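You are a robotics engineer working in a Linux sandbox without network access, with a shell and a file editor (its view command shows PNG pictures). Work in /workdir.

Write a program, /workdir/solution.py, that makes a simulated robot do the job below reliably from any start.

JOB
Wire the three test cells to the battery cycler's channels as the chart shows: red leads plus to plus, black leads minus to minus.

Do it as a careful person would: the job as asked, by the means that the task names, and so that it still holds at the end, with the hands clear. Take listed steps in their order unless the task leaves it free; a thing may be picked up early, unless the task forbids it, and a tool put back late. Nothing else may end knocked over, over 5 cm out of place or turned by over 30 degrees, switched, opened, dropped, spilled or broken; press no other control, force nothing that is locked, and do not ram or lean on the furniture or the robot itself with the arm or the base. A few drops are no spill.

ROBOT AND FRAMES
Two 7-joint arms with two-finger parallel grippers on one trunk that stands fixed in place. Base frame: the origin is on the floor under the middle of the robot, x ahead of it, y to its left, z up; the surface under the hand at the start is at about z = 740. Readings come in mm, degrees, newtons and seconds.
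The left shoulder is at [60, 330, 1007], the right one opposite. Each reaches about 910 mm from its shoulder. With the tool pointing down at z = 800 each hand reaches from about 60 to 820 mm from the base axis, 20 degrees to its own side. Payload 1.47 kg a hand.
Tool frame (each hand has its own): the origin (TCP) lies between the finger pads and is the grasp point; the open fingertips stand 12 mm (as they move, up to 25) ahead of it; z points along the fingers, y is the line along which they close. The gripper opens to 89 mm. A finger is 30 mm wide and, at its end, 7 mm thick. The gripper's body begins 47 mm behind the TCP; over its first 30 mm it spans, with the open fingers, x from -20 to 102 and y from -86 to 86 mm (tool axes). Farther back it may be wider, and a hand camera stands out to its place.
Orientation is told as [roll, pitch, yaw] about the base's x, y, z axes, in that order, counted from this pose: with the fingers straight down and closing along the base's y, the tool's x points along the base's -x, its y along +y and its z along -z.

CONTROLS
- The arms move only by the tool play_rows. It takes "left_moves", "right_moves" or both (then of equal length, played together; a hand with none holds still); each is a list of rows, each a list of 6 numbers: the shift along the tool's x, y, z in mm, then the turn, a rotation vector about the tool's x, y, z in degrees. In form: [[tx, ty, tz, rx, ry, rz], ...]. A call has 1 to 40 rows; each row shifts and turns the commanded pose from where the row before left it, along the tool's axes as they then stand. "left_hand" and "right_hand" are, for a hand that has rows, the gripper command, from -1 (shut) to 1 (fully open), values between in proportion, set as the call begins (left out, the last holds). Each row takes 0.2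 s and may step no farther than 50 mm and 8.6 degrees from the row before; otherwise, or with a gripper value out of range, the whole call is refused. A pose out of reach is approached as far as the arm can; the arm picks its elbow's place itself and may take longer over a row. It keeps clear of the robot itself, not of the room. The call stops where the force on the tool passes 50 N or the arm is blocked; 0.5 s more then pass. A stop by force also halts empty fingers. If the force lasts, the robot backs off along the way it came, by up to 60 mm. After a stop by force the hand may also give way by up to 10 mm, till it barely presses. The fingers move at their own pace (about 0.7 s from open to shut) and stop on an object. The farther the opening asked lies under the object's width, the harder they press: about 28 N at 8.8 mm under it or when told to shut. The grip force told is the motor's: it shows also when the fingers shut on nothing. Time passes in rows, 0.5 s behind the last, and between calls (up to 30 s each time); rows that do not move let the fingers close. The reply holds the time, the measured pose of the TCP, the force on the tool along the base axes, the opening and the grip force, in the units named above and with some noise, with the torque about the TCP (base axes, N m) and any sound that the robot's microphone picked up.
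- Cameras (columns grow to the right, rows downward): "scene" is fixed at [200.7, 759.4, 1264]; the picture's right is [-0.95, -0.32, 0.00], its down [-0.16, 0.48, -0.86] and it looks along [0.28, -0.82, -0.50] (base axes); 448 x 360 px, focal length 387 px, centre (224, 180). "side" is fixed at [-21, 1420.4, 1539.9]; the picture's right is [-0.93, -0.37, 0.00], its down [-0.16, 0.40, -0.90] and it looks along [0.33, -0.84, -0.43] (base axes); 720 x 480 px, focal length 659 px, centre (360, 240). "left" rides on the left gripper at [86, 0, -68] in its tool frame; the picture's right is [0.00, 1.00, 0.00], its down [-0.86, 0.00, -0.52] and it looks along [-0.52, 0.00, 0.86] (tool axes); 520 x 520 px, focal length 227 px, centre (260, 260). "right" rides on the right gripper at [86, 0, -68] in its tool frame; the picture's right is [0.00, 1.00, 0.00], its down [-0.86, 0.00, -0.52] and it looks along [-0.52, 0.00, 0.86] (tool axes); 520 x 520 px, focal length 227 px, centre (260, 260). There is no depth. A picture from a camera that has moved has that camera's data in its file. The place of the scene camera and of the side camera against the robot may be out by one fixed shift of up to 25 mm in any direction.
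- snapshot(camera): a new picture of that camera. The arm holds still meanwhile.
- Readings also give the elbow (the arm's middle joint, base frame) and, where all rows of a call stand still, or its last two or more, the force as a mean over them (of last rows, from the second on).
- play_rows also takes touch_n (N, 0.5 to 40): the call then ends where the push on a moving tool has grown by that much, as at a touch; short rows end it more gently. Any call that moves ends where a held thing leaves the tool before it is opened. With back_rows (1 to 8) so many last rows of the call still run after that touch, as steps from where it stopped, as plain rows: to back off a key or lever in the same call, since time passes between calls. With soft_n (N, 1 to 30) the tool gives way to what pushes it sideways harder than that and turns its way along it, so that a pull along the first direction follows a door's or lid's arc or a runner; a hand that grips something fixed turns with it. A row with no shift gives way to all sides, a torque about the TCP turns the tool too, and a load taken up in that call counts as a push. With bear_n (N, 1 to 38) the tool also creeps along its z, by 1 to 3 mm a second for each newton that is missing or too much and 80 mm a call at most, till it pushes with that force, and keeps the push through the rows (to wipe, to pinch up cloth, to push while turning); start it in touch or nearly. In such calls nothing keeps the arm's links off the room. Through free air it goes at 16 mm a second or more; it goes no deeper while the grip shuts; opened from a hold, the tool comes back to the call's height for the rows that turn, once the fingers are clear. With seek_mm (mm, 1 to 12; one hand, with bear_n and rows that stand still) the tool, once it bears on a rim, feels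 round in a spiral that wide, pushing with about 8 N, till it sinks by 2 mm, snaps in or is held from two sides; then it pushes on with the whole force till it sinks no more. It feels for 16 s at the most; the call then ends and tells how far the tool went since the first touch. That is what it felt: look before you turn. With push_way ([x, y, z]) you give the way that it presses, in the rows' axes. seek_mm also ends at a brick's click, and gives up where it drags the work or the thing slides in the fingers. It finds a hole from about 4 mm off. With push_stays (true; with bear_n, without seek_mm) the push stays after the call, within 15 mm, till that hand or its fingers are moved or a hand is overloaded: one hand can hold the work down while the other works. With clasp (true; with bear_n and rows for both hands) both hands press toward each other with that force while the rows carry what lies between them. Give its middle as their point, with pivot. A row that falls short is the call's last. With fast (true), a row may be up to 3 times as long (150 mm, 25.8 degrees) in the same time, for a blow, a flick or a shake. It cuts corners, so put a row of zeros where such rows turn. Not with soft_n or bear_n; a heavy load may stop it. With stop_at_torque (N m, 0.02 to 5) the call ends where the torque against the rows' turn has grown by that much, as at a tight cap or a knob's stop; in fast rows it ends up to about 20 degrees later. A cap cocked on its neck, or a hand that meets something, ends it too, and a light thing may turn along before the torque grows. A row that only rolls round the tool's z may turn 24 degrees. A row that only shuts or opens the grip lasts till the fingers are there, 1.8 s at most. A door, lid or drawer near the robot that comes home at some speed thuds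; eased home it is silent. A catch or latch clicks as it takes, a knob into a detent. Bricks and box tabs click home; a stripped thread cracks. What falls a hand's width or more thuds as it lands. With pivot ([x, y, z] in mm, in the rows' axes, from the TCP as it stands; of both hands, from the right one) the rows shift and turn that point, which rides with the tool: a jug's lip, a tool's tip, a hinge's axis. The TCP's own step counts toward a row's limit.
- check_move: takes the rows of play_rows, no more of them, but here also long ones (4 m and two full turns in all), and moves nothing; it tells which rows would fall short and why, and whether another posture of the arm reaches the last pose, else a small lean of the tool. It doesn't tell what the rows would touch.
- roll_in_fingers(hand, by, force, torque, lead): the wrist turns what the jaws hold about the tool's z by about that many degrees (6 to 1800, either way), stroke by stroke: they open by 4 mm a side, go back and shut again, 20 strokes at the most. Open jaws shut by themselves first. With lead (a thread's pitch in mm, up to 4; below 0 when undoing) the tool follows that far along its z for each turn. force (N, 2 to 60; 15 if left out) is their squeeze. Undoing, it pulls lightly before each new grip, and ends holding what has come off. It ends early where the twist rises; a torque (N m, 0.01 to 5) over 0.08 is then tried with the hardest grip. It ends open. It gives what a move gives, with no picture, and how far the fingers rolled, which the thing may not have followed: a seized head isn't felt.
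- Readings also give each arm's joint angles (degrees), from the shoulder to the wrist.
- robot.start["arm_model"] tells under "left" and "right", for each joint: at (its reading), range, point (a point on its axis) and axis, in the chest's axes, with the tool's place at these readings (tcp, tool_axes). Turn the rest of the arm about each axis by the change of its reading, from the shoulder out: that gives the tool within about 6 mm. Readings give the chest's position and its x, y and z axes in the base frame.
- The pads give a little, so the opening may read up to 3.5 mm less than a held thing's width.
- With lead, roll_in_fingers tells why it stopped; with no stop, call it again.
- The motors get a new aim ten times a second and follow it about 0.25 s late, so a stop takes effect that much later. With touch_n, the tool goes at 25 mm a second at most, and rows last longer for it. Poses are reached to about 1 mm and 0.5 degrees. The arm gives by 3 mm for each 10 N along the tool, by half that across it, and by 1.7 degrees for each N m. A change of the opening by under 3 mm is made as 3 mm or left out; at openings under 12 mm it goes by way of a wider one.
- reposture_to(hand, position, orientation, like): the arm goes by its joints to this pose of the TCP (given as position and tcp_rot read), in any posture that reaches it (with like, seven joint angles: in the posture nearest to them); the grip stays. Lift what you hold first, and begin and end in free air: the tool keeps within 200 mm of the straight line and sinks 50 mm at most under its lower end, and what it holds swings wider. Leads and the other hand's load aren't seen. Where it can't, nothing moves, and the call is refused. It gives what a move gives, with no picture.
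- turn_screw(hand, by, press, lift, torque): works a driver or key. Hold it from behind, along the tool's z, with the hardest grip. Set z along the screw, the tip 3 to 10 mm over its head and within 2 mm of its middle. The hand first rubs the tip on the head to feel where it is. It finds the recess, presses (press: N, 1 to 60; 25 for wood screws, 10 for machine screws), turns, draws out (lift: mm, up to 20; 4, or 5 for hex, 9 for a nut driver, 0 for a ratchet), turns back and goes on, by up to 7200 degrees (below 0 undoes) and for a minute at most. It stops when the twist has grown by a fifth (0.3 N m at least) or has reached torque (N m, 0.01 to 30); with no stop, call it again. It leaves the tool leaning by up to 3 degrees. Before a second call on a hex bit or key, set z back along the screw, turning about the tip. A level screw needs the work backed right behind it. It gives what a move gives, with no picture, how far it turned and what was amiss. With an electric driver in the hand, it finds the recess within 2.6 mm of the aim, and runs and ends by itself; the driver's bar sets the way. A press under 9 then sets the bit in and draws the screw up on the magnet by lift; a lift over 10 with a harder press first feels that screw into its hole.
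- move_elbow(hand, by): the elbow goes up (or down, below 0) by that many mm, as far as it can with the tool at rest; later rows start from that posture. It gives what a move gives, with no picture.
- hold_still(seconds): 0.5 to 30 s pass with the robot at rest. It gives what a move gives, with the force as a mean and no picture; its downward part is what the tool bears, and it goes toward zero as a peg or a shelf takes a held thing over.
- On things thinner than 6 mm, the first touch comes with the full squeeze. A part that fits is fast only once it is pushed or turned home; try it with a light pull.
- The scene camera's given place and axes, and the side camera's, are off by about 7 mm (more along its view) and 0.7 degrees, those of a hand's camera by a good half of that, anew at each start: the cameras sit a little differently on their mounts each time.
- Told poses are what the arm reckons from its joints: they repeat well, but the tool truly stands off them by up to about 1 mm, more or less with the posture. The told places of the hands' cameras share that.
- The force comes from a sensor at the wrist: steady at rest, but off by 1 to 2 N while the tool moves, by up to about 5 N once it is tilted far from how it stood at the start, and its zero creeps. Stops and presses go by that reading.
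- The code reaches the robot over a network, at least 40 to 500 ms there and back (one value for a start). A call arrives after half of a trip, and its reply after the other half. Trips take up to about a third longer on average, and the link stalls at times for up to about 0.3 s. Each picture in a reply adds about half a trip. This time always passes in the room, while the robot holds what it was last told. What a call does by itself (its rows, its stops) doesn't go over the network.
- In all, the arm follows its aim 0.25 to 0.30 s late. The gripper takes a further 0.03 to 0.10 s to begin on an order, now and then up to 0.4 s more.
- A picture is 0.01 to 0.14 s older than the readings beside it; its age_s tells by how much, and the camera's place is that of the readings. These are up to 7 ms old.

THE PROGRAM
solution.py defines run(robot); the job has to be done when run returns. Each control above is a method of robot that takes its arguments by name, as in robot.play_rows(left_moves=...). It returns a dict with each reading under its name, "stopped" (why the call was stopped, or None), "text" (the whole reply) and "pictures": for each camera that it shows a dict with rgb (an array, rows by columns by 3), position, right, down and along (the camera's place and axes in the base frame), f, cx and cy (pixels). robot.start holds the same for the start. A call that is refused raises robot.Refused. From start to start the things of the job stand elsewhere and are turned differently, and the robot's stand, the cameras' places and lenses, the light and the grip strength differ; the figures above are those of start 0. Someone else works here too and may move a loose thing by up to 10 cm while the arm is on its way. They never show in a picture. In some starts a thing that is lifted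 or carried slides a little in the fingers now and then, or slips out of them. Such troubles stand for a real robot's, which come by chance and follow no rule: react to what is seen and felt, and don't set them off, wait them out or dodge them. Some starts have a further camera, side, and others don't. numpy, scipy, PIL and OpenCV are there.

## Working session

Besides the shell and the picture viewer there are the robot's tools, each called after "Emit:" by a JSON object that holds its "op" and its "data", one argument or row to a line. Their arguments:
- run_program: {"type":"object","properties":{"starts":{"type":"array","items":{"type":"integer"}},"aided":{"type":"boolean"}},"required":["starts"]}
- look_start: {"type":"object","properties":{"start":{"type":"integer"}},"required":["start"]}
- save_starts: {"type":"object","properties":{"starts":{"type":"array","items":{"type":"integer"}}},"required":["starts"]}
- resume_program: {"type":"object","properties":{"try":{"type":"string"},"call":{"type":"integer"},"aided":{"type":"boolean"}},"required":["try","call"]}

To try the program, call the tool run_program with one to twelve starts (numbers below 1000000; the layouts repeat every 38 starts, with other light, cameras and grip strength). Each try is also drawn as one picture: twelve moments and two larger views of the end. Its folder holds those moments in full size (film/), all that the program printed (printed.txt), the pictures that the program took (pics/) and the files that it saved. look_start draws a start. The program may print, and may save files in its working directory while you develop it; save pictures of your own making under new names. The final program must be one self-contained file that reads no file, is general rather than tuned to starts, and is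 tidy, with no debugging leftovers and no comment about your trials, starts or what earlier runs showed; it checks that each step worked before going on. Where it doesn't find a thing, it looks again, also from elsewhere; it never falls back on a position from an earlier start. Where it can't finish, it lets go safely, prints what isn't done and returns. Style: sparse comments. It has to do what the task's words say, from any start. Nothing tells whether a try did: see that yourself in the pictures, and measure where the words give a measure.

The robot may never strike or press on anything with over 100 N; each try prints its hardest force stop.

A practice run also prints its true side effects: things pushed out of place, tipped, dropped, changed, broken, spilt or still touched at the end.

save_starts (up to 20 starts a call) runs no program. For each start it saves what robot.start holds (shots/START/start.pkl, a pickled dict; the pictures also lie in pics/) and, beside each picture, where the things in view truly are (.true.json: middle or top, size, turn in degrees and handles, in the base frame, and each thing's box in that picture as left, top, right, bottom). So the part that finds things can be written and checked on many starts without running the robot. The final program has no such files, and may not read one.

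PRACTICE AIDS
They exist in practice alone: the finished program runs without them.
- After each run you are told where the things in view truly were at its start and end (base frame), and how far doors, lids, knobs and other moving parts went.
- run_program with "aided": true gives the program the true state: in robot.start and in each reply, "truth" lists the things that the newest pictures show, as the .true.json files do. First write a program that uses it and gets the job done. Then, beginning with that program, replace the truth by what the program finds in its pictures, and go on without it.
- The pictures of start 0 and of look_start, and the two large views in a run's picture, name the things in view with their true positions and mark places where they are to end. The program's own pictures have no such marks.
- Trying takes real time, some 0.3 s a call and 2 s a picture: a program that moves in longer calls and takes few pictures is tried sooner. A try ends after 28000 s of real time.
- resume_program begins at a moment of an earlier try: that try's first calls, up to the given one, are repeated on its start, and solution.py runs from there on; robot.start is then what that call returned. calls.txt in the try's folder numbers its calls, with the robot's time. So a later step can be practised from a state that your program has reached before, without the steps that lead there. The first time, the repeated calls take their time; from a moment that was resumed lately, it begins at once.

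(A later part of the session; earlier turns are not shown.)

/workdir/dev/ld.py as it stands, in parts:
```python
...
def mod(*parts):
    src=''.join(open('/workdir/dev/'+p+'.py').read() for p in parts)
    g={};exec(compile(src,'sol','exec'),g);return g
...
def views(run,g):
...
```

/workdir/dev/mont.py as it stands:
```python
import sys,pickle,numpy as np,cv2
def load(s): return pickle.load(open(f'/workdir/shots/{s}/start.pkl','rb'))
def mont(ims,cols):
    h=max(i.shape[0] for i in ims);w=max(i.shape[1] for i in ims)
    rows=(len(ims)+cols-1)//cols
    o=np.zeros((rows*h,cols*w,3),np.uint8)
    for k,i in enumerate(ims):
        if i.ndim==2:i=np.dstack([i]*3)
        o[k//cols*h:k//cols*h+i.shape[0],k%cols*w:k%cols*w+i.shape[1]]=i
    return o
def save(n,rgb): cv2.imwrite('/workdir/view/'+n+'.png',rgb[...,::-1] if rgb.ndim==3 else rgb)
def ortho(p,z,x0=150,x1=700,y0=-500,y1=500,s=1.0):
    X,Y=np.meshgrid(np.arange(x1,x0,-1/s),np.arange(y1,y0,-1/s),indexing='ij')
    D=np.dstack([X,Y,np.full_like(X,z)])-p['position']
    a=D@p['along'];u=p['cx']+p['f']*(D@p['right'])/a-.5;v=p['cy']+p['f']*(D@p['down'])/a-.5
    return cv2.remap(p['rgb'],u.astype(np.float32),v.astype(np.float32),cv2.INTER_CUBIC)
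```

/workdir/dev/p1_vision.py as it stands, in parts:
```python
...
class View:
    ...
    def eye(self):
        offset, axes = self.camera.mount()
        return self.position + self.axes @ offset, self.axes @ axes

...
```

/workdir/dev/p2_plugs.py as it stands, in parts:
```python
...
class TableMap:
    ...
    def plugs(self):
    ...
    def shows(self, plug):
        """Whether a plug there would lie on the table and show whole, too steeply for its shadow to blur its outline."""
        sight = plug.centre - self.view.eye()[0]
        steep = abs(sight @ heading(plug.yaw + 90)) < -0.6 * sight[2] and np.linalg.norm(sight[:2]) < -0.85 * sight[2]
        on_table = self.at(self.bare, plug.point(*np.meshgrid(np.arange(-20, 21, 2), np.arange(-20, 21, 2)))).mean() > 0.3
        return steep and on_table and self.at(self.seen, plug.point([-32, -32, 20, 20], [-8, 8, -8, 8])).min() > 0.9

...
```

```bash
cd /workdir && cat dev/p5_job.py
```

```text
# ---------------------------------------------------------------- the job

class Job:
    def __init__(self, robot):
        self.arms = [Arm(robot, "left"), Arm(robot, "right")]
        self.panels, self.leads, self.wiring = None, [], []
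        self.resting_pose = None

    @property
    def sockets(self):
        return [socket for lead in self.leads for socket in lead.sockets]

    @property
    def filled(self):
        return [socket for socket in self.sockets if socket.plug]

    @property
    def loose(self):
        return [plug for lead in self.leads for plug in lead.plugs if all(s.plug is not plug for s in lead.sockets)]

    def use(self, arm):
        if arm is not self.arm:
            self.arm.go_home()
            self.arm = arm
        return arm

    def arm_for(self, place):
        """The arm in use if it reaches this far, else the nearer one."""
        return self.arm if self.arm.stretch(place) < ARM_REACH else min(self.arms, key=lambda arm: arm.stretch(place))

    # ------------------------------------------------------------ looking

    def find_boxes(self):
        for place, pitch in (([380, 0, 1040], -15), ([330, 40, 1060], -22), ([400, -40, 1090], -15), ([330, 0, 980], -25)):
            self.arm.travel(place, [0, pitch, 0])
            if panels := find_panels(self.arm.look()):
                return panels
        raise Trouble("the cycler and the two cell holders weren't found")

    def calibrate_camera(self):
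        arm = self.arm
        panels = [self.panels[1 - arm.sign], self.panels[1]]
        middle = (panels[0].pose[:3] + panels[1].pose[:3]) / 2
        poses = [((-110, 0, 90), (0, -30, 0)), ((-90, 60, 70), (0, -10, -25)), ((-90, -60, 70), (0, -10, 25)),
                 ((-70, 0, 75), (20, 0, 0)), ((-70, 0, 75), (-20, 0, 0))]
        arm.travel([380, 0, 1040], [0, -15, 0])
        views = [arm.look()]
        for shift in (0, -25):
            for offset, angles in poses:
                arm.travel(middle + offset + [shift, shift * arm.sign, 0], angles)
                views.append(arm.look())
            if calibrate(arm.camera, views, panels) < 0.5:
                return
        raise Trouble(f"the sockets couldn't be measured with the {arm.side} camera")

    def read_wiring(self):
        arm, cycler = self.arm, self.panels[1]
        arm.rise(1000)
        for ahead, left, z in ((60, 0, 1020), (40, 70, 1020), (40, -70, 1020), (20, 0, 960), (90, 0, 1050)):
            arm.travel([cycler.pose[0] + ahead, cycler.pose[1] + left, z], [0, -50, 0])
            rows = read_chart(arm.look(), cycler)
            if len(rows) == len(dict(rows)) == len({channel for _, channel in rows}) == 3:
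                return rows
        raise Trouble("the chart couldn't be read")

    def lookouts(self, backs):
        """Places over the table from which to look for plugs, at these distances before the boxes."""
        cycler = self.panels[1]
        for back, arm, aside in itertools.product(backs, self.arms, (60, 210, 360, 510)):
            face = np.interp(aside, [100, 260], [cycler.pose[0], self.panels[1 - arm.sign].pose[0]])
            yield arm, np.array([face - back, cycler.pose[1] + arm.sign * aside, LOOKOUT_Z])

    def look_down(self, arm, place, yaw=0.0):
        self.use(arm)
        for turn, inward in ((0, 0), (20, 0), (40, 30), (40, 70)):
            if arm.travel(place - inward * heading(90 * arm.sign), down(yaw + arm.sign * turn), OPENING):
                break
        return TableMap(arm.look(), self.panels)

    def survey(self):
        for arm in self.arms:
            arm.go_home()
            arm.room = max(arm.room, table_end(arm.look(), arm.sign))
        note('room', *[arm.room for arm in self.arms]) #DBG
        self.panels = self.find_boxes()
        seen = []
        for arm in self.arms:
            self.use(arm)
            self.calibrate_camera()
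            self.wiring = self.wiring or self.read_wiring()
            seen += [plug for taker, place in self.lookouts([85]) if taker is arm for plug in self.look_down(arm, place).plugs()]
        for back in (45.0, 170.0, 250.0, None):
            plugs = {colour: distinct(p for p in seen if p.colour == colour and p.score > 0.7)[:6] for colour in (RED, BLACK)}
            if all(len(found) == 6 for found in plugs.values()):
                break
            if back is None:
                raise Trouble("not all of the six leads were found")
            seen += [plug for lookout in self.lookouts([back]) for plug in self.look_down(*lookout).plugs()]
        for pole, (colour, sign) in enumerate(((RED, "+"), (BLACK, "-"))):
            links = []
            for cell, channel in self.wiring:
                holder, place = divmod(CELLS.index(cell), 2)
                links.append([Socket(self.panels[2 * holder], 2 * place + pole, f"cell {cell} {sign}"),
                              Socket(self.panels[1], 2 * CHANNELS.index(channel) + pole, f"CH {channel} {sign}")])
            links.sort(key=lambda link: link[0].point()[1] + link[1].point()[1])
            self.leads += [Lead(pair, link) for pair, link in zip(pair_up(plugs[colour]), links)]

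    def track(self, table):
        """Moves the loose plugs to where this map shows them; returns those that it shows."""
        shown, found = [], table.plugs()
        for colour in (RED, BLACK):
            known = [plug for plug in self.loose if plug.colour == colour]
            near = [any(np.linalg.norm(a.centre - b.centre) < 15 and abs(wrap(a.yaw - b.yaw)) < 30 for a in known) for b in found]
            fresh = [plug for plug, expected in zip(found, near) if plug.colour == colour and (expected or plug.score > 0.66)]
            gaps = np.array([[np.linalg.norm(a.centre - b.centre) for b in fresh] for a in known]).reshape(len(known), len(fresh))
            for i, j in zip(*linear_sum_assignment(np.sqrt(gaps))):
                if gaps[i, j] > 20: note('moved', colour, known[i].centre, fresh[j].centre, fresh[j].yaw, fresh[j].score * 100) #DBG
                known[i].centre, known[i].yaw, known[i].score = fresh[j].centre, fresh[j].yaw, fresh[j].score
                shown.append(known[i])
        return shown

    def hover(self, plug, ahead=40.0, left=0.0):
        arm = self.arm_for(plug.point(ahead / 2))
        yaw = arm.sign * np.clip(arm.sign * plug.yaw, -15, 40)
        place = plug.centre + ahead * heading(yaw) + left * heading(yaw + 90)
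        return self.look_down(arm, at_height(place, HOVER_Z), yaw)

    def search(self, plug):
        """Maps from round where the plug was last seen, then from ever farther off."""
        for aside in ((20, 70), (20, -70), (-50, 0), (85, 0)):
            yield self.hover(plug, *aside)
        for arm, place in sorted(self.lookouts([50, 160, 270]), key=lambda lookout: np.linalg.norm(lookout[1] - plug.centre)):
            yield self.look_down(arm, place)

    def locate(self, plug):
        """A map from over the plug, wherever it has got to."""
        elsewhere = self.search(plug)
        for _ in range(4):
            expected, table = plug.centre, self.hover(plug)
            if plug not in self.track(table):
                table = next((table for table in elsewhere if plug in self.track(table)), None)
            if table is None:
                break
            if np.linalg.norm(plug.centre - expected) < 30:
                return table
        raise Lost(f"a {plug.colour} plug wasn't found")

    def find_boxes_again(self):
        for panel, found in zip(self.panels, self.find_boxes()):
            if np.linalg.norm(found.pose[:2] - panel.pose[:2]) > 12 or abs(found.yaw - panel.yaw) > 5:
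                panel.pose = found.pose
        for panel in self.panels:
            refit(panel, self.face_view(panel), range(panel.count))

    def face_view(self, panel):
        place = at_height(panel.point(0, 0, 60), LOOKOUT_Z)
        self.use(self.arm_for(place)).travel(place, down(panel.yaw))
        return self.arm.look()

    # ------------------------------------------------------------ picking up

    def hand_fits(self, place, yaw):
        """Whether the finger links and the camera stay off the boxes with the fingers on the table here."""
        outline = np.array([[22, 0], [22, 68], [22, -68], [-15, 68], [-15, -68], [-90, 20], [-90, -20]])
        points = place + outline @ [heading(yaw), heading(yaw + 90)]
        return not any(panel.covers(points, 2.0).any() for panel in self.panels)

    def way_down(self, arm, hold):
        return [(at_height(hold.place, z), down(arm.wrist_yaw(hold.yaw))) for z in (HOVER_Z, GRASP_Z)]

    def way_in(self, pose, socket):
        """The poses by which a plug that is held at this pose goes into a socket."""
        stops = ((55, CARRY_Z), (55, SOCKET_Z + 20), (12, SOCKET_Z + 20))
        return [(at_height(pose[0], CARRY_Z), pose[1])] + [(at_height(socket.point(out), z), down(socket.panel.yaw)) for out, z in stops]

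    def take(self, plug, hold):
        """Lowers the open fingers and shuts them; returns the pin's tip in the tool frame, or None if they hold nothing."""
        arm, angles = self.arm, down(self.arm.wrist_yaw(hold.yaw))
        arm.move(at_height(hold.place, CARRY_Z - 20), angles, via=[at_height(hold.place, HOVER_Z)], width=hold.opening)
        arm.relax()
        for _ in range(2):
            arm.move(at_height(hold.place, GRASP_Z - (0 if hold.on_barrel else 1)), angles, touch_n=4.0)
            say(arm, 'down') #DBG
            if arm.position[2] < GRASP_Z + 1.8:
                self.resting_pose = (at_height(arm.aim, GRASP_Z), angles)
                if arm.grip(0) > 1.5:
                    say(arm, 'held') #DBG
                    return np.array([-PIN_TIP - (plug.centre - arm.position) @ heading(hold.yaw), 0.0, arm.position[2] - PLUG_Z])
                break
        return None

    def holds_barrel(self):
        return abs(self.arm.width - BARREL_WIDTH) < 1.0

    def draw_cost(self, hold, goal, turn, after, table, clutter, taker):
        grip = after.point(-GRIP_BACK)
        shares = np.linspace(0.2, 1, 5)
        way = hold.place + shares[:, None] * (goal - hold.place)
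        if not all(self.hand_fits(place, hold.yaw + share * turn) for place, share in zip(way, shares)):
            return np.inf
        unknown = np.maximum(clutter, ~table.seen)
        cost = np.linalg.norm(goal - hold.place) / 4 + table.overlap(clutter, way, hold.yaw, (-16, 16, 17)).mean() / 4
        cost += table.overlap(unknown, grip, after.yaw, (-16, 16, 19), PIN_LANE) / (1 if hold.on_barrel else 4)
        cost += table.overlap(clutter, grip, after.yaw, (-30, 50, 32)) / 6 + abs(after.yaw) / 2
        cost += 200 * (not self.hand_fits(after.point(30), after.yaw))
        cost += 10 * max(taker.stretch(grip) - ARM_REACH + 25, 0)
        return cost + 3 * max(min(panel.pose[0] for panel in self.panels) - 240 - grip[0], 0)

    def plan_draw(self, plug, table, clutter, taker):
        """The best (hold, goal, turn, plug afterwards) to draw a plug to a clear place where `taker` can pick it up."""
        arm = self.arm
        spots = [(plug.point(ahead), plug.yaw, True, abs(ahead + GRIP_BACK) / 2) for ahead in (-GRIP_BACK, -11, 6, 16, 24, -17, -24)]
        spots += [(point, yaw, False, 25.0 + 2 * i) for i, (point, yaw) in enumerate(table.cord(plug)[2:-3:2])]
        holds = [Hold(place, along, skew, *rest) for place, along, *rest in spots for skew in (0, 20, -20, 40, -40, 180)]
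        for hold in sorted(holds, key=lambda hold: hold.drawback + hold.blockage(plug, table, clutter)):
            way = self.way_down(arm, hold)
            if not self.hand_fits(hold.place, hold.yaw) or arm.foresee(*way) is None:
                continue
            draws = sorted(((self.draw_cost(hold, *draw, table, clutter, taker), draw) for draw in hold.draws(plug)), key=lambda d: d[0])
            for cost, (goal, turn, after) in draws[:12:3]:
                if cost < np.inf and arm.reaches(*way, (at_height(goal, GRASP_Z), way[-1][1] + down(turn))):
                    note('SHIFT', plug.colour, plug.centre, plug.yaw, 'hold', hold.place, hold.yaw, hold.opening, hold.on_barrel, float(hold.blockage(plug, table, clutter)), 'goal', goal, turn, cost) #DBG
                    return hold, goal, turn, after
        raise Trouble(f"a {plug.colour} plug can't be reached")

    def draw(self, plug, hold, goal, turn, after):
        """Draws what the fingers hold over the table; returns whether it got to the goal."""
        arm = self.arm
        arm.move(arm.aim + 3 * UP, touch_n=GUARD)
        arrived = arm.move(at_height(goal, arm.aim[2]), down(arm.wrist_yaw(hold.yaw) + turn), touch_n=GUARD)
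        say(arm, 'drawn') #DBG
        share = np.linalg.norm((arm.aim - hold.place)[:2]) / np.linalg.norm(goal - hold.place)
        plug.centre, plug.yaw = plug.centre + share * (after.centre - plug.centre), after.yaw
        self.resting_pose = (at_height(arm.aim, GRASP_Z), arm.aim_angles)
        return arrived

    def let_go(self):
        """Sets down whatever the hand holds, opens it and lifts it clear."""
        arm = self.arm
        if self.resting_pose and arm.width > 1.5:
            position, angles = self.resting_pose
            if np.linalg.norm((arm.aim - position)[:2]) > 5:
                arm.move(at_height(arm.aim, np.clip(CARRY_Z, arm.aim[2], arm.aim[2] + 45)), touch_n=GUARD)
                arm.move(at_height(position, arm.aim[2]), angles, touch_n=2 * GUARD)
            arm.move(at_height(arm.aim, position[2] + 0.5), touch_n=4.0)
        self.resting_pose = None
        arm.grip(max(OPENING + 2, arm.width))
        arm.rise(HOVER_Z)

    def takers(self, plug, socket):
        """The arms that reach a socket, the one that is handier for this plug first."""
        def effort(arm):
            return max(arm.stretch([socket.point(20), plug.centre])) + 4 * max(-arm.sign * plug.yaw - 20, 0)

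        arms = [arm for arm in self.arms if arm.foresee(*self.way_in(arm.home, socket), from_home=True) is not None]
        if not arms:
            raise Trouble(f"{socket.name} is out of reach")
        return sorted(arms, key=effort)

    def square_hold(self, plug, socket, table, clutter):
        """A hold from which the plug can go straight to its socket, with the arm for it in use, or None."""
        holds = [Hold(plug.point(-back), plug.yaw, skew) for back in (GRIP_BACK, 11) for skew in (0, 15, -15)]
        in_lane = table.overlap(clutter, holds[0].place, plug.yaw, PIN_LANE)
        note('at', plug.colour, plug.centre, plug.yaw, plug.score * 100, 'blocked', float(holds[0].blockage(plug, table, clutter)), float(in_lane)); keep(table, clutter, plug) #DBG
        for arm, hold in itertools.product(self.takers(plug, socket), holds):
            way = self.way_down(arm, hold)
            way += self.way_in(way[-1], socket)
            if hold.blockage(plug, table, clutter) + in_lane < 10 and self.hand_fits(hold.place, hold.yaw):
                if arm.foresee(*way) is not None and self.use(arm).reaches(*way):
                    return hold
        return None

    def pick_up(self, plug, socket):
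        """Takes the plug by its barrel, clear of other cords; returns its pin's tip in the tool frame."""
        for _ in range(7):
            taker = self.takers(plug, socket)[0]
            self.use(taker if taker.stretch(plug.centre) < ARM_REACH else self.arm_for(plug.centre))
            table = self.locate(plug)
            clutter = table.clutter(plug, [other for other in self.loose if other is not plug], self.filled)
            if hold := self.square_hold(plug, socket, table, clutter):
                tip = self.take(plug, hold)
                if tip is not None and self.holds_barrel():
                    return tip
                say(self.arm, 'BAD GRIP') #DBG
            else:
                hold, *draw = self.plan_draw(plug, table, clutter, taker)
                suits = hold.suits_plugging(plug)
                tip = self.take(plug, hold)
                if tip is not None and self.draw(plug, hold, *draw) and suits and self.holds_barrel():
                    if self.arm.reaches(*self.way_in(self.resting_pose, socket)):
                        return tip
            plug.tried.append(hold.place)
            self.let_go()
        raise Trouble(f"a {plug.colour} plug couldn't be got clear of the cords")

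    # ------------------------------------------------------------ plugging in

    def carry(self, plug, position, angles=None, via=()):
        arm = self.arm
        arrived = arm.move(position, angles, via, touch_n=GUARD)
        if not arrived: say(arm, 'carry stop') #DBG
        if abs(arm.width - BARREL_WIDTH) > 1.5 or "left the" in (arm.reply["stopped"] or ""):
            if arm.width < 1.5:
                plug.centre, plug.yaw = at_height(arm.position, PLUG_Z), wrap(arm.angles[2])
            raise Trouble(f"a {plug.colour} plug slipped")
        if not arrived:
            raise Trouble(f"a {plug.colour} lead caught on something")

    def plug_in(self, plug, socket, tip):
        arm, panel = self.arm, socket.panel
        square, nudge = down(panel.yaw), np.zeros(3)

        def tool_at(depth):
            return socket.point(-depth) + AIM_HIGH * UP + nudge - tool_axes(*square) @ tip

        def depth():
            return (arm.position + arm.axes @ tip - socket.point()) @ heading(panel.yaw)

        self.carry(plug, at_height(arm.aim, CARRY_Z))
        self.carry(plug, tool_at(-8), square, via=[at_height(tool_at(-18), CARRY_Z), tool_at(-16)])
        bore = find_bore(arm.look(), panel, socket.index)
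        if bore is None:
            self.let_go()
            if socket.failures % 2:
                self.find_boxes_again()
            raise Trouble(f"{socket.name} didn't show ahead of the pin")
        note('bore', bore - socket.point(), 'tip', tip) #DBG
        panel.pose[:2] += (bore - socket.point())[:2]
        arm.relax()
        # A first miss is mostly a plug that has slid in the fingers, which needs a new grip rather than a new aim.
        for left, up in ((0, 0), (0, 1.5), (1.5, 0), (-1.5, 0), (0, -1.8))[:5 if socket.failures > 1 else 1]:
            nudge = left * heading(panel.yaw + 90) + up * UP
            arm.move(tool_at(-5.5), square, step=3.0)
            arm.move(tool_at(9), square, step=3.0, touch_n=11.0)
            say(arm, 'in %.1f' % depth()) #DBG
            if entered := depth() > 4.5:
                break
        snapped = "snap" in arm.reply["text"]
        for target in (24, 27, 30, 33) if entered else ():
            free = arm.move(tool_at(target), square, step=3.0, touch_n=24.0)
            snapped |= "snap" in arm.reply["text"]
            push = -arm.read("contact_force") @ heading(panel.yaw)
            say(arm, 'push %d %.1f' % (target, depth())) #DBG
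            if snapped and (push > 10 or not free):
                arm.move(arm.position, arm.angles)
                self.resting_pose, socket.plug = None, plug
                self.let_go()
                return
            if push > 26 or not free:
                break
        arm.move(tool_at(-14), square, step=5.0)
        arm.look() #DBG
        raise Trouble(f"a plug didn't go home in {socket.name}")

    def wire(self):
        while step := next_step(self.leads):
            plug, socket = step
            for _ in range(3):
                note('=====', plug.colour, plug.centre, '->', socket.name, self.arm.reply['time_s']) #DBG
                try:
                    self.plug_in(plug, socket, self.pick_up(plug, socket))
                    break
                except Trouble as trouble:
                    print(f"Trouble with {socket.name}: {trouble}.")
                    note('TROUBLE', trouble) #DBG
                    self.let_go()
                    socket.failures += 3 if isinstance(trouble, Lost) else 1
                    if socket.failures >= MAX_FAILURES or isinstance(trouble, Lost):
                        break

    def inspect(self):
        """Looks at every socket again; returns whether all that were filled still are."""
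        emptied = []
        for panel in sorted(self.panels, key=lambda panel: self.arm.stretch(panel.pose[:3])):
            view = self.face_view(panel)
            emptied += [socket for socket in self.filled if socket.panel is panel and looks_empty(view, panel, socket.index)]
        for socket in emptied:
            print(f"The plug has come out of {socket.name}.")
            socket.plug.centre, socket.plug = at_height(socket.point(60), PLUG_Z), None
        return not emptied


def run(robot):
    job = Job(robot)
    try:
        job.survey()
        note(job.wiring, *[p.pose for p in job.panels], *[a.camera.correction for a in job.arms]) #DBG
        for _ in range(3):
            job.wire()
            if job.inspect():
                break
        undone = [socket.name for socket in job.sockets if not socket.plug]
        print(f"Not done: no plug in {', '.join(undone)}." if undone else "All three cells are wired.")
    except (Trouble, robot.Refused) as trouble:
        print(f"Not done: {trouble}.")
        job.let_go()
    finally: dump([p.pose for p in job.panels or []]) #DBG
    final(job) #DBG
    job.arm.go_home()
```

```bash
cd /workdir && cat dev/p3_motion.py dev/p2b_chart.py
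```

```text
# ---------------------------------------------------------------- arms

class Trouble(Exception):
    """A step didn't work."""


class Lost(Trouble):
    """A thing wasn't found anywhere."""


def at_height(place, z):
    return np.array([place[0], place[1], z])


def down(yaw):
    return np.array([0.0, 0.0, yaw])


class Linkage:
    """An arm's joints, to foresee the postures that rows lead to: the arm follows them with the least joint motion."""

    def __init__(self, model, chest):
        self.model = {name: np.array(value, float) for name, value in model.items()}
        self.points, self.tcp = self.model["point"] + chest, self.model["tcp"] + chest

    def pose(self, joints):
        """The tool's place and axes, their Jacobian (per m), and the forearm's end at the elbow."""
        turn, shift, axes, points = np.eye(3), np.zeros(3), [], []
        for axis, point, angle in zip(self.model["axis"], self.points, np.radians(joints - self.model["at"])):
            axes.append(turn @ axis)
            points.append(turn @ point + shift)
            turn = turn @ cv2.Rodrigues(axis * angle)[0]
            shift = points[-1] - turn @ point
        tcp = turn @ self.tcp + shift
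        jacobian = np.hstack([np.cross(axes, tcp - points) / 1000, axes]).T
        return tcp, turn @ self.model["tool_axes"].T, jacobian, points[4] + axes[4] * ((points[3] - points[4]) @ axes[4])

    def follow(self, joints, poses):
        """The joints after going straight through these (position, angles), and the elbow's way; None if it falls short."""
        low, high = self.model["range"].T
        elbows = []
        for start, end in zip(poses, poses[1:]):
            start, end = np.concatenate(start), np.concatenate(end)
            for goal in np.linspace(start, end, int(np.abs((end - start) / [25, 25, 25, 6, 6, 6]).max()) + 2):
                goal_axes = tool_axes(*goal[3:])
                for _ in range(8):
                    tcp, axes, jacobian, elbow = self.pose(joints)
                    miss = np.r_[(goal[:3] - tcp) / 1000, cv2.Rodrigues(goal_axes @ axes.T)[0].ravel()]
                    if np.abs(miss).max() < 0.002:
                        break
                    for _ in range(2):
                        step = np.degrees(jacobian.T @ np.linalg.solve(jacobian @ jacobian.T + 1e-5 * np.eye(6), miss))
                        jacobian = jacobian * ~((joints <= low) & (step < 0) | (joints >= high) & (step > 0))
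                    joints = np.clip(joints + step.clip(-15, 15), low, high)
                else:
                    return None
                elbows.append(elbow)
        return joints, np.array(elbows)


class Arm:
    """One arm. Rows add to the commanded pose, so that pose is kept as `aim` and `aim_angles`."""

    def __init__(self, robot, side):
        self.robot, self.side, self.reply = robot, side, robot.start
        self.sign = 1 if side == "left" else -1
        self.linkage = Linkage(robot.start["arm_model"][side], robot.start["chest position"])
        self.home = (HOME_PLACE * [1, self.sign, 1], down(self.sign * HOME_YAW))
        self.room = HOME_PLACE[1] + 130.0
        self.camera = None
        self.aim, self.aim_angles = self.read("position"), self.read("tcp_rot")

    def read(self, name):
        return np.array(self.reply[f"{self.side}_{name}"], float)

    @property
    def position(self):
        return self.read("position")

    @property
    def angles(self):
        return self.aim_angles + wrap(self.read("tcp_rot") - self.aim_angles)

    @property
    def axes(self):
        return tool_axes(*self.angles)

    @property
    def width(self):
        return float(self.read("width"))

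    def stretch(self, places):
        return np.linalg.norm((np.asarray(places) - self.linkage.points[0])[..., :2], axis=-1)

    def wrist_yaw(self, yaw):
        """The same yaw, counted the way this wrist can turn to it."""
        return self.sign * ((self.sign * yaw + 90.0) % 360.0 - 90.0)

    @staticmethod
    def rows(start, start_angles, position, angles, step, turn_step):
        way, turn = position - start, angles - start_angles
        count = int(max(np.linalg.norm(way) / step, np.abs(turn).sum() / turn_step)) + 1
        axes = [tool_axes(*start_angles + turn * i / count) for i in range(count + 1)]
        return [[*(now.T @ way / count).tolist(), *Rotation.from_matrix(now.T @ then).as_rotvec(degrees=True).tolist()]
                for now, then in zip(axes, axes[1:])]

    def move(self, position, angles=None, via=(), step=40.0, width=None, **options):
        """Goes to a pose in straight legs, turning on the first; returns whether it got there without a stop."""
        angles = self.aim_angles if angles is None else np.array(angles, float)
        poses = [(self.aim, self.aim_angles)] + [(np.array(place, float), angles) for place in (*via, position)]
        rows = [row for start, end in zip(poses, poses[1:]) for row in self.rows(*start, *end, step, 7.5)]
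        if width is not None:
            options[f"{self.side}_hand"] = float(np.clip(width / 44.5 - 1, -1, 1))
        for first in range(0, len(rows), 40):
            self.reply = self.robot.play_rows(**{f"{self.side}_moves": rows[first:first + 40]}, **options)
            watch(self) #DBG
            if self.reply["stopped"] or "out of reach" in self.reply["text"]:
                self.aim_angles = (self.aim_angles + angles) / 2
                self.relax()
                return False
        self.aim, self.aim_angles = poses[-1]
        return True

    def relax(self):
        """Counts the next move from the measured pose."""
        self.aim, self.aim_angles = self.position, self.angles

    def foresee(self, *poses, from_home=False):
        """The joints after these (position, angles), or None if the arm would fall short or leave its room at the side."""
        joints, start = (HOME_JOINTS, self.home) if from_home else (self.read("joint angles"), (self.aim, self.aim_angles))
        if all(self.sign * position[1] + 110 < self.room for position, _ in poses):
            way = self.linkage.follow(joints, [start, *poses])
            if way and (self.sign * way[1][:, 1]).max() + 15 < self.room:
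                return way[0]
        return None

    def reaches(self, *poses):
        if self.foresee(*poses) is None:
            return False
        poses = [(self.aim, self.aim_angles), *poses]
        rows = [row for start, end in zip(poses, poses[1:]) for row in self.rows(*start, *end, 1000.0, 90.0)]
        return "fall short" not in self.robot.check_move(**{f"{self.side}_moves": rows})["text"]

    def go_home(self):
        """Goes to the resting pose and posture, which undoes any winding of the joints."""
        self.rise(LOOKOUT_Z)
        if np.abs(self.read("joint angles") - HOME_JOINTS).max() < 5:
            return
        for _ in range(2):
            try:
                self.reply = self.robot.reposture_to(hand=self.side, position=self.home[0].tolist(),
                                                     orientation=self.home[1].tolist(), like=HOME_JOINTS.tolist())
                self.aim_angles = self.home[1]
                self.relax()
                say(self, 'home') #DBG
                return
            except self.robot.Refused:
                note('REFUSED home') #DBG
                self.move(*self.home)

    def travel(self, position, angles, width=89.0):
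        """Takes the empty hand to a pose, by way of home unless the direct way ends in much the same posture."""
        self.rise(HOVER_Z)
        goal = (np.array(position, float), np.array(angles, float))
        direct, usual = self.foresee(goal), self.foresee(goal, from_home=True)
        if direct is None and usual is None:
            note('NO WAY', *goal) #DBG
            return False
        if usual is not None and (direct is None or np.abs(direct - usual).max() > 20):
            self.go_home()
        return self.move(*goal, width=width)

    def grip(self, width):
        self.move(self.aim, width=width)
        return self.width

    def rise(self, z):
        if self.aim[2] < z - 5:
            self.move(at_height(self.aim, z))

    def look(self):
        self.reply = self.robot.hold_still(seconds=0.5)
        picture = self.robot.snapshot(camera=self.side)["pictures"][self.side]
        self.camera = self.camera or Camera(picture, self.position, self.axes)
        return View(picture["rgb"], self.camera, self.position, self.axes, self.width)


# ---------------------------------------------------------------- chart

CELLS, CHANNELS = "ABCD", "1234"
GLYPHS = """
.+####.. .####+.. ..+##+.. .#####.. ...+#+.. ..+##+.. ..+##+.. ..+###+.
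.+####+. .#####+. .######. .######. ..+###.. .######. .#####+. ..+###+.
.+####+. .##++##. .##++##. .##++##. ..####.. .##++##. .##++##. ..####+.
.+####+. .##.+##. .##..##. .##..##. ...+##.. .##..##. .++.+##. ..#####.
.+####+. .##++##. .##..##. .##..##. ...+##.. .++.+##. ....###. .+#+###.
.##+##+. .#####+. .##..++. .##..##. ...+##.. ....##+. ...+##+. .+#+###.
.##++#+. .#####+. .##..... .##..##. ...+##.. ...+##.. ...+##+. .##.+##.
.##++##. .##++##. .##..... .##..##. ...+##.. ..+##+.. ....+##. .##.+##.
.##++##. .##..##. .##..##. .##..##. ...+##.. ..##+... .++..##. +##+###.
.######. .##..##. .##..##. .##..##. ...+##.. .+##.... +##..##+ +######+
+######+ .##++##. .##++##. .##++##. ...+##.. .##+.... +##++##. +######+
+##++##+ .#####+. .######. .######. ...+##.. .######. .######. ....###.
+#+..+#+ .####+.. ..+##+.. .#####.. ...+##.. .######. ..+##+.. ....+#+.
"""


def glyph_likeness(glyph, name):
    place = (CELLS + CHANNELS).index(name)
    art = [[".+#".index(mark) for mark in line.split()[place]] for line in GLYPHS.strip().splitlines()]
    return np.corrcoef(glyph.ravel(), np.ravel(art))[0, 1]


def read_glyph(ink, names):
    """The rightmost letter or digit in a strip of ink, or None unless it is plain which it is."""
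    labels, _ = ndimage.label(ink > 0.5)
    boxes = [box for box in ndimage.find_objects(labels) if 0.45 < (box[0].stop - box[0].start) / len(ink) < 0.8]
    if not boxes:
        return None
    rows, columns = max(boxes, key=lambda box: box[1].stop)
    height = rows.stop - rows.start
    middle = ((columns.start + columns.stop - 1) / 2, (rows.start + rows.stop - 1) / 2)
    glyph = cv2.getRectSubPix(ink, (round(0.62 * height), height), middle)
    glyph = cv2.resize(glyph, (8, 13), interpolation=cv2.INTER_AREA)
    (second, _), (best, name) = sorted((glyph_likeness(glyph, name), name) for name in names)[-2:]
    return name if best > 0.8 and best - second > 0.02 else None


def read_chart(view, cycler):
    """The chart's wired rows that can be read, as (cell, channel); each row is found by its red line."""
    up, right = np.meshgrid(np.arange(340, -40, -1.0), np.arange(-380, 380, 1.0), indexing="ij")
    foot = np.array([cycler.pose[0] + 200, cycler.pose[1], TABLE_Z])
    slope = np.sin(CHART_LEAN) * heading(0) + np.cos(CHART_LEAN) * UP
    rgb = view.sample(foot + up[..., None] * slope + right[..., None] * heading(-90), outside=0)
    paper = cv2.morphologyEx(cv2.GaussianBlur(rgb, (0, 0), 1.5), cv2.MORPH_CLOSE, np.ones((25, 25)))
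    shade = (rgb + 5) / (paper + 5)
    labels, _ = ndimage.label(ndimage.uniform_filter(shade[..., 0] - shade[..., 1], (1, 3)) > 0.09)
    wiring = []
    for label, (rows, columns) in enumerate(ndimage.find_objects(labels), 1):
        if not (55 < columns.stop - columns.start < 130 and rows.stop - rows.start < 25):
            continue
        y, x = np.nonzero(labels == label)
        slant, half = np.polyfit(x, y, 1)[0], (x.max() - x.min()) / 2
        row = []
        for names, first in ((CELLS, -3.3), (CHANNELS, 2.3)):
            down, along = np.meshgrid(np.arange(-0.35, 0.8, 0.02), first + np.arange(0, 1.6, 0.02), indexing="ij")
            places = [y.mean() + half * (down + slant * along), x.mean() + half * along]
            ink = 1 - ndimage.map_coordinates(shade[..., 1], places, order=1, cval=1.0)
            row.append(read_glyph((ink / max(np.percentile(ink, 97), 0.3)).astype(np.float32), names))
        if all(row):
            wiring.append(tuple(row))
    return wiring
```

```bash
cd /workdir && cat dev/ld.py dev/maps.py dev/show.py dev/crop.py dev/sum.sh dev/notes.sh; ls runs/017_start7; grep -n "SHIFT\|=====\|TROUBLE\|^at \|moved\|^in \|carry" runs/017_start7/notes.txt | cut -c1-220
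```

```text
import sys;sys.path.insert(0,'/workdir/dev')
from mont import *
import importlib.util,time
def mod(*parts):
    src=''.join(open('/workdir/dev/'+p+'.py').read() for p in parts)
    g={};exec(compile(src,'sol','exec'),g);return g
np.set_printoptions(precision=2,suppress=True,linewidth=200)
def views(run,g):
    L,ex=pickle.load(open('/workdir/runs/'+run+'/log.pkl','rb'))
    out=[];cams={}
    for l in L:
        if l['side'] not in cams:
            c=g['Camera'].__new__(g['Camera']);c.__dict__.update(l['cam']);cams[l['side']]=c
        v=g['View'](l['rgb'],cams[l['side']],l['position'],l['axes'],l['width']);v.l=l
        out.append(v)
    return out,ex
import sys;sys.path.insert(0,'/workdir/dev')
from mont import *
S=pickle.load(open('/workdir/runs/'+sys.argv[1]+'/scenes.pkl','rb'))
if len(sys.argv)>2: S=S[int(sys.argv[2]):int(sys.argv[3])]
save('m',mont(S,7))
import sys;sys.path.insert(0,'/workdir/dev')
from mont import *
# show.py run cols scale idx...
L,ex=pickle.load(open('/workdir/runs/'+sys.argv[1]+'/log.pkl','rb'))
cols=int(sys.argv[2]);sc=float(sys.argv[3])
idx=[]
for a in sys.argv[4:]:
    if '-' in a: idx+=range(int(a.split('-')[0]),min(len(L),int(a.split('-')[1])+1))
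    else: idx.append(int(a))
ims=[]
for i in idx:
    im=cv2.resize(L[i]['rgb'][::-1,::-1],None,fx=sc,fy=sc,interpolation=cv2.INTER_CUBIC if sc>1 else cv2.INTER_AREA)
    cv2.putText(im,f"{i} {L[i]['side'][0]} {L[i].get('tag','')}",(4,16),0,.55,(255,255,0),2)
    ims.append(im)
save('a',mont(ims,cols))
import sys;sys.path.insert(0,'/workdir/dev')
from mont import *
# crop.py run cols scale x0 y0 x1 y1 idx...
L,ex=pickle.load(open('/workdir/runs/'+sys.argv[1]+'/log.pkl','rb'))
cols=int(sys.argv[2]);sc=float(sys.argv[3]);x0,y0,x1,y1=map(int,sys.argv[4:8])
idx=[]
for a in sys.argv[8:]:
    if '-' in a: idx+=range(int(a.split('-')[0]),min(len(L),int(a.split('-')[1])+1))
    else: idx.append(int(a))
ims=[]
for i in idx:
    im=cv2.resize(L[i]['rgb'][y0:y1,x0:x1][::-1,::-1],None,fx=sc,fy=sc,interpolation=cv2.INTER_CUBIC if sc>1 else cv2.INTER_AREA)
    cv2.putText(im,f"{i} {L[i]['side'][0]} {L[i].get('tag','')}",(4,16),0,.55,(255,255,0),2)
    ims.append(im)
save('a',mont(ims,cols))
for r in runs/$1*; do echo "== $r $(tail -1 $r/calls.txt) $(ls -l --time-style=+%H:%M $r/notes.txt | awk '{print $6}')"; cut -c1-160 $r/printed.txt | head -${2:-12}; done
grep -n '' runs/$1/notes.txt | sed 's/ M \[[^]]*\]//; s/ 746.5\]/]/g; s/  */ /g' | sed -n "${2:-1},${3:-9999}p" | cut -c1-${4:-170}
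calls.txt
film
film.png
log.pkl
notes.txt
pics
printed.txt
scenes.pkl
solution.py
32:===== black [ 546.7 -334.2  746.5] -> cell D - 104.7
34:at black [ 546.3 -335.3  746.5] -8.6 89.0 blocked 0.0 0.0
39:in 7.4 127.2 r [597.6, -376.7, 809.9] [0.0, 0.3, -9.6] F [-5.8, 0.4, 2.4] M [0.02, 0.06, -0.02] w 13.0 25.6
41:===== black [530.  177.  746.5] -> cell B - 131.8
44:at black [530.  176.4 746.5] 30.9 99.9 blocked 0.0 0.0
49:in 7.0 158.0 l [603.6, 187.5, 809.4] [0.1, 0.3, 10.5] F [-5.0, -0.1, -0.3] M [0.03, 0.05, 0.02] w 13.0 25.4
51:===== red [479.8 230.3 746.5] -> cell B + 162.9
53:at red [480.6 230.2 746.5] 5.8 99.9 blocked 0.0 0.0
58:in 7.0 186.0 l [596.9, 225.1, 810.1] [-0.4, 0.4, 10.8] F [-4.5, -0.3, -0.3] M [-0.05, 0.02, 0.01] w 13.0 26.1
61:===== red [520.1  35.2 746.5] -> cell A + 191.7
63:moved black [530.  118.  746.5] [572.1 105.9 746.5] 11.0 88.3
64:at red [520.   34.9 746.5] 22.5 99.8 blocked 0.0 0.0
69:in 7.4 221.9 l [582.1, 299.2, 810.0] [0.0, 0.0, 10.8] F [-3.5, 0.0, -1.6] M [-0.06, 0.04, 0.0] w 13.0 26.2
71:===== red [ 516.1 -149.9  746.5] -> CH 4 + 226.7
74:at red [ 515.9 -150.   746.5] -20.0 99.1 blocked 0.0 0.0
79:in 7.1 251.8 r [594.9, -143.6, 810.0] [-0.1, 0.2, 0.3] F [-3.8, -0.5, 1.3] M [0.01, 0.05, -0.02] w 13.0 25.9
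81:===== black [516.5 -87.5 746.5] -> CH 3 - 256.6
83:at black [515.8 -86.1 746.5] -43.1 99.7 blocked 0.0 0.0
88:in 7.0 278.8 r [595.1, -105.6, 809.9] [-0.2, 0.4, 0.6] F [-5.1, -1.7, 1.9] M [0.01, 0.06, -0.07] w 13.0 26.0
90:===== red [ 499.1 -199.   746.5] -> cell D + 283.8
92:at red [ 510.1 -214.1  746.5] -17.2 98.6 blocked 0.0 0.0
97:in 6.8 309.0 r [603.0, -339.5, 809.4] [-0.2, 0.5, -9.0] F [-3.2, 0.0, -0.3] M [0.06, 0.12, -0.02] w 13.0 25.7
99:===== black [545.8 -45.9 746.5] -> cell A - 313.6
102:moved black [545.8 -45.9 746.5] [584.6 -70.1 746.5] -72.4 99.8
104:at black [584.4 -70.  746.5] -71.9 98.1 blocked 0.0 397.8
105:SHIFT black [584.4 -70.  746.5] -71.9 hold [548.4  14.3 746.5] -56.9 14.0 False 0.0 goal [449.1  26.3 746.5] 0.0 56.9
110:moved red [497.3  73.4 746.5] [495.4  34.  746.5] -28.0 98.5
111:at black [518.6 -41.3 746.5] -67.6 99.4 blocked 0.0 0.0
116:in 3.1 374.7 l [585.0, 261.5, 809.8] [0.1, 0.4, 10.7] F [-0.7, 0.1, -0.1] M [-0.03, -0.11, 0.0] w 13.0 25.5 stopped in row 5 (left hand): the force on the tool changed by as much as was asked; the commanded pose now 
118:TROUBLE a plug didn't go home in cell A -
119:===== black [518.6 -41.3 746.5] -> cell A - 398.6
121:moved red [495.4  34.  746.5] [454.4  29.6 746.5] -79.2 99.0
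122:at black [522.3 -40.1 746.5] -70.3 99.0 blocked 0.0 0.0
127:in 7.1 432.2 l [589.5, 262.3, 810.4] [0.1, 0.1, 10.6] F [-6.3, 0.8, 1.5] M [0.01, -0.08, 0.08] w 13.0 26.0
129:===== red [454.4  29.6 746.5] -> CH 3 + 436.8
132:moved red [454.4  29.6 746.5] [492.9 136.  746.5] -81.6 90.8
134:at red [492.7 133.  746.5] -77.1 93.2 blocked 293.3 86.5
135:SHIFT red [492.7 133.  746.5] -77.1 hold [468.1 221.2 746.5] -71.1 14.0 False 0.0 goal [342.3 253.7 746.5] 0.0 217.4
140:moved red [475.  282.  746.5] [472.2 315.7 746.5] 33.2 89.8
174:TROUBLE a red plug wasn't found
175:===== black [586.2 102.2 746.5] -> CH 1 - 576.8
178:at black [585.9 102.8 746.5] -4.1 100.0 blocked 0.0 0.0
183:in 6.8 601.9 l [594.7, 45.4, 809.8] [0.0, 0.2, 0.7] F [-6.5, 1.5, 1.2] M [0.01, -0.04, 0.05] w 13.0 25.6
185:===== black [ 553.  -397.2  746.5] -> CH 4 - 606.9
188:at black [ 552.8 -397.1  746.5] 6.2 85.5 blocked 0.0 73.5
189:SHIFT black [ 552.8 -397.1  746.5] 6.2 hold [ 548.8 -397.5  746.5] 6.2 20.0 True 0.0 goal [ 534.8 -421.8  746.5] 0.0 10.1
195:in 8.1 644.2 r [596.2, -181.7, 809.8] [0.0, 0.1, 0.4] F [-3.0, -1.1, 1.4] M [-0.02, 0.04, -0.03] w 13.0 25.7
197:===== red [472.6 315.2 746.5] -> CH 1 + 649.8
200:at red [472.6 318.1 746.5] 43.7 90.2 blocked 206.6 0.0
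201:SHIFT red [472.6 318.1 746.5] 43.7 hold [490.  334.7 746.5] 43.7 20.0 True 0.0 goal [509.8 354.5 746.5] -31.7 13.0
206:at red [492.4 350.  746.5] 38.6 99.7 blocked 0.0 0.0
211:in 7.0 697.6 l [594.9, 83.9, 809.2] [-0.1, 0.1, 0.5] F [-5.2, 1.1, 1.1] M [-0.02, -0.02, 0.02] w 13.0 26.5
213:===== red [413.7 196.3 746.5] -> CH 3 + 702.2
229:moved red [413.7 196.3 746.5] [509.5 176.6 746.5] -3.0 66.2
248:TROUBLE a red plug wasn't found
```

```bash
cd /workdir && python3 dev/show.py 017_start7 4 0.8 43-50 83-86; cp view/a.png view/b.png; ls runs/017_start7/film | head -20
```

```text
00_0s.png
01_37s.png
02_63s.png
03_99s.png
04_140s.png
05_182s.png
06_262s.png
07_325s.png
08_460s.png
09_640s.png
10_711s.png
11_829s.png
```

View /workdir/view/b.png

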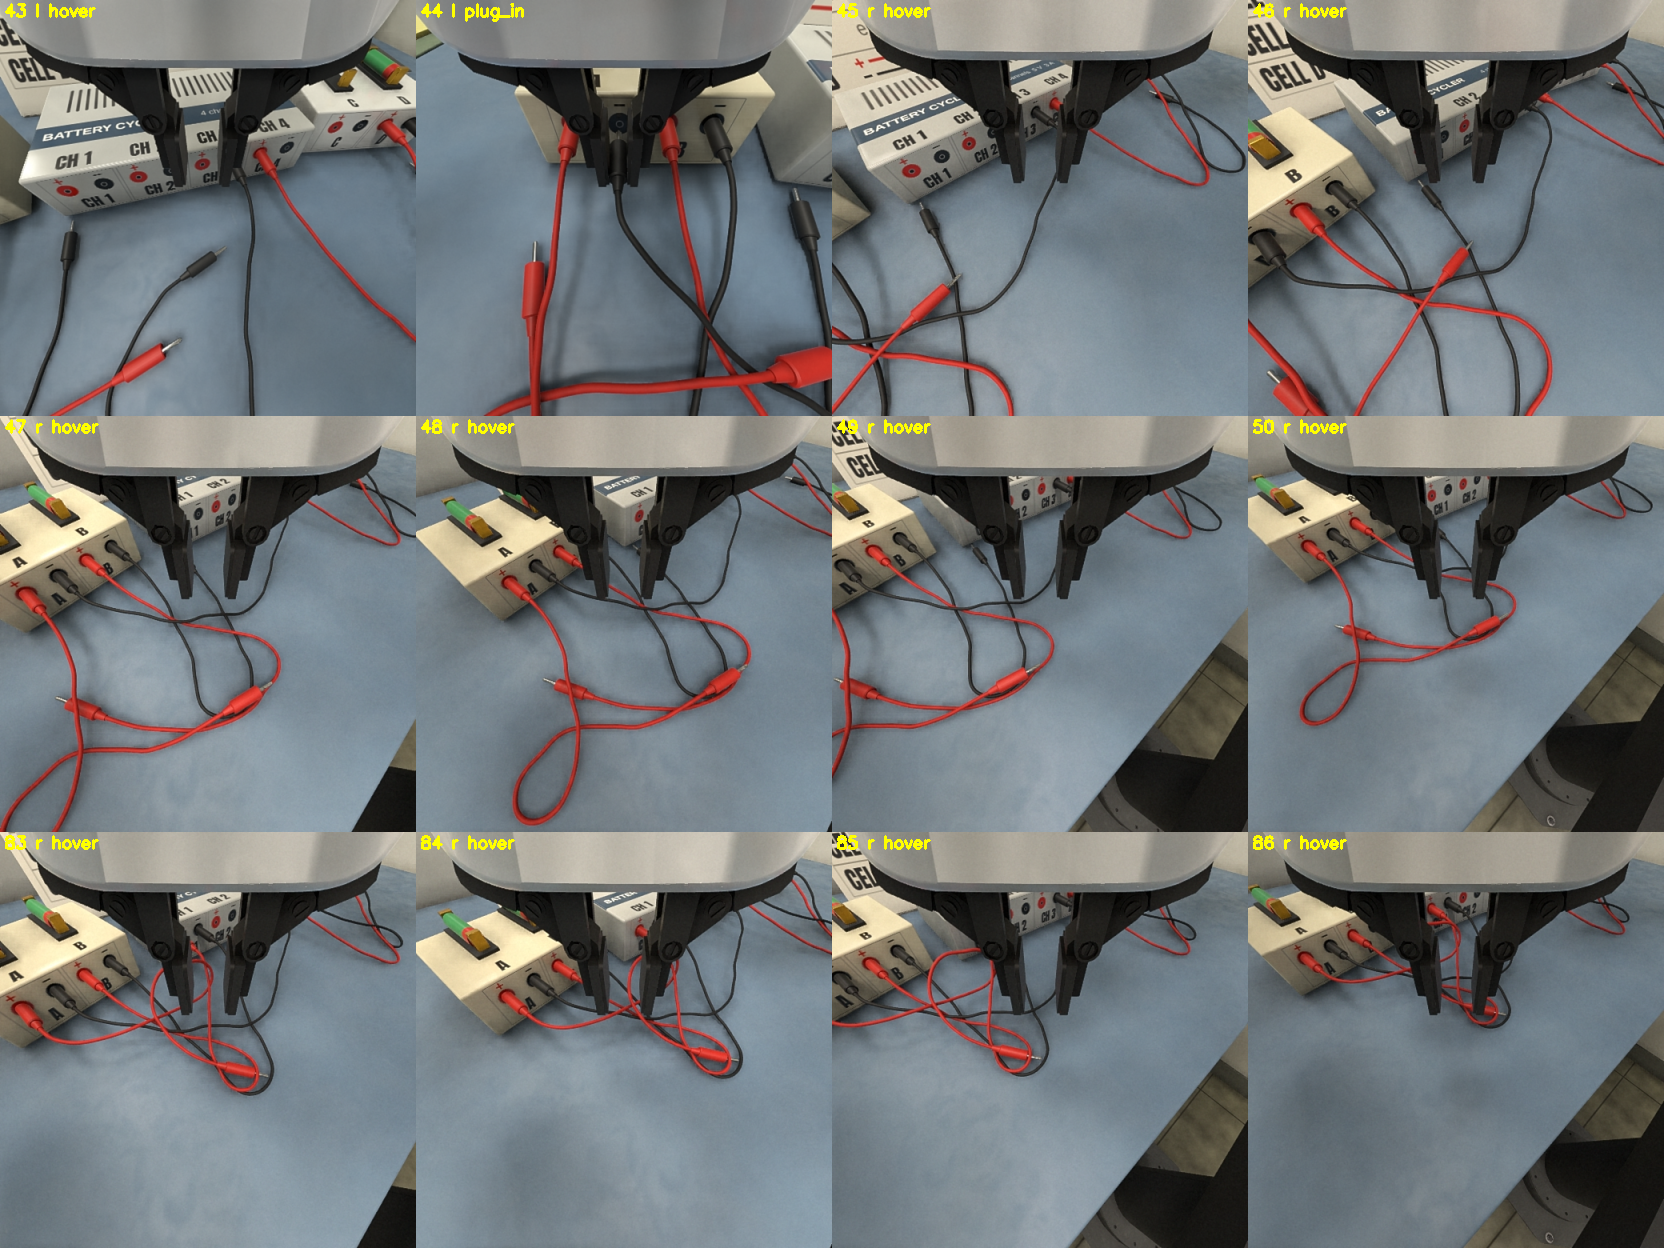

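```bash
cd /workdir && cat > dev/t20.py <<'EOF'
from ld import *
g=mod('p1_vision','p2_plugs')
V,ex=views('017_start7',g)
P=[g['Panel'](n,p) for n,p in zip((4,8,4),ex)]
TM=g['TableMap']; shows=TM.shows
for i in list(range(46,52))+list(range(83,92)):
    v=V[i]; t=TM(v,P)
    TM.shows=lambda s,p:True
    ps=t.plugs()
    TM.shows=shows
    print(i,v.eye()[0],[(p.colour[0],p.centre[:2].round(),round(p.yaw),round(p.score,2),bool(t.shows(p))) for p in ps])
    print('   ',[(x['name'],x.get('middle'),x.get('turn')) for x in (v.l['truth'] or []) if 'plug' in x['name'] and 'red' in x['name'] and x['middle'][2]<770])
EOF
cd dev && python3 t20.py 2>&1 | sed 's/array//g' | cut -c1-330
```

```text
46 [451.49 169.36 951.38] [('b', ([584., 103.]), -3, np.float64(0.94), False), ('r', ([493., 133.]), -77, np.float64(0.93), True), ('r', ([501., 304.]), -174, np.float64(0.67), False)]
Traceback (most recent call last):
  File "/workdir/dev/t20.py", line 12, in <module>
    print('   ',[(x['name'],x.get('middle'),x.get('turn')) for x in (v.l['truth'] or []) if 'plug' in x['name'] and 'red' in x['name'] and x['middle'][2]<770])
                                                                                                                                           ~^^^^^^^^^^
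KeyError: 'middle'
```

```bash
cd /workdir/dev && python3 - <<'EOF'
from ld import *
g=mod('p1_vision','p2_plugs')
V,ex=views('017_start7',g)
for x in V[46].l['truth']: print(x)
EOF
```

```text
{'name': 'red test lead', 'centre': [441.0, 195.0, 751.0], 'corners': [[587.0, 223.0, 790.0], [470.0, 293.0, 747.0], [366.0, 195.0, 742.0], [384.0, 119.0, 743.0]], 'top_z': 790.0}
{'name': 'red banana plug', 'centre': [497.0, 305.0, 747.0], 'size': [13.0, 13.0, 62.0], 'yaw': -67.0, 'tilt': 90, 'foot_top_z': [739.0, 754.0]}
{'name': 'red banana plug', 'centre': [615.0, 228.0, 790.0], 'size': [13.0, 13.0, 62.0], 'yaw': -79.0, 'tilt': 90, 'foot_top_z': [783.0, 797.0]}
{'name': 'black test lead', 'centre': [466.0, 165.0, 750.0], 'corners': [[594.0, 186.0, 790.0], [381.0, 213.0, 742.0], [374.0, 169.0, 742.0], [560.0, 105.0, 747.0]], 'top_z': 790.0}
{'name': 'black banana plug', 'centre': [622.0, 191.0, 790.0], 'size': [13.0, 13.0, 62.0], 'yaw': -79.0, 'tilt': 90, 'foot_top_z': [783.0, 797.0]}
{'name': 'black banana plug', 'centre': [589.0, 103.0, 747.0], 'size': [13.0, 13.0, 62.0], 'yaw': -94.0, 'tilt': 90, 'foot_top_z': [740.0, 753.0]}
{'name': 'red test lead', 'centre': [450.0, 271.0, 757.0], 'corners': [[573.0, 298.0, 790.0], [380.0, 320.0, 743.0], [363.0, 293.0, 742.0], [487.0, 159.0, 756.0]], 'top_z': 790.0}
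{'name': 'red banana plug', 'centre': [494.0, 132.0, 750.0], 'size': [13.0, 13.0, 62.0], 'yaw': -166.0, 'tilt': 78, 'foot_top_z': [737.0, 763.0]}
{'name': 'red banana plug', 'centre': [601.0, 303.0, 790.0], 'size': [13.0, 13.0, 62.0], 'yaw': -79.0, 'tilt': 90, 'foot_top_z': [783.0, 797.0]}
{'name': 'black test lead', 'centre': [507.0, 76.0, 764.0], 'corners': [[585.0, -106.0, 790.0], [580.0, 260.0, 791.0], [551.0, 247.0, 785.0], [539.0, -86.0, 779.0]], 'top_z': 791.0}
{'name': 'black banana plug', 'centre': [608.0, 266.0, 790.0], 'size': [13.0, 13.0, 62.0], 'yaw': -79.0, 'tilt': 89, 'foot_top_z': [782.0, 798.0]}
{'name': 'black banana plug', 'centre': [614.0, -106.0, 790.0], 'size': [13.0, 13.0, 62.0], 'yaw': -90.0, 'tilt': 90, 'foot_top_z': [783.0, 797.0]}
{'name': 'red test lead', 'centre': [482.0, -239.0, 764.0], 'corners': [[593.0, -338.0, 790.0], [585.0, -144.0, 790.0], [397.0, -218.0, 744.0], [403.0, -265.0, 744.0]], 'top_z': 790.0}
{'name': 'red banana plug', 'centre': [614.0, -144.0, 790.0], 'size': [13.0, 13.0, 62.0], 'yaw': -90.0, 'tilt': 90, 'foot_top_z': [783.0, 797.0]}
{'name': 'red banana plug', 'centre': [622.0, -343.0, 790.0], 'size': [13.0, 13.0, 62.0], 'yaw': -99.0, 'tilt': 90, 'foot_top_z': [783.0, 797.0]}
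{'name': 'black test lead', 'centre': [454.0, -346.0, 754.0], 'corners': [[587.0, -375.0, 790.0], [388.0, -278.0, 743.0], [368.0, -326.0, 742.0], [528.0, -398.0, 747.0]], 'top_z': 790.0}
```

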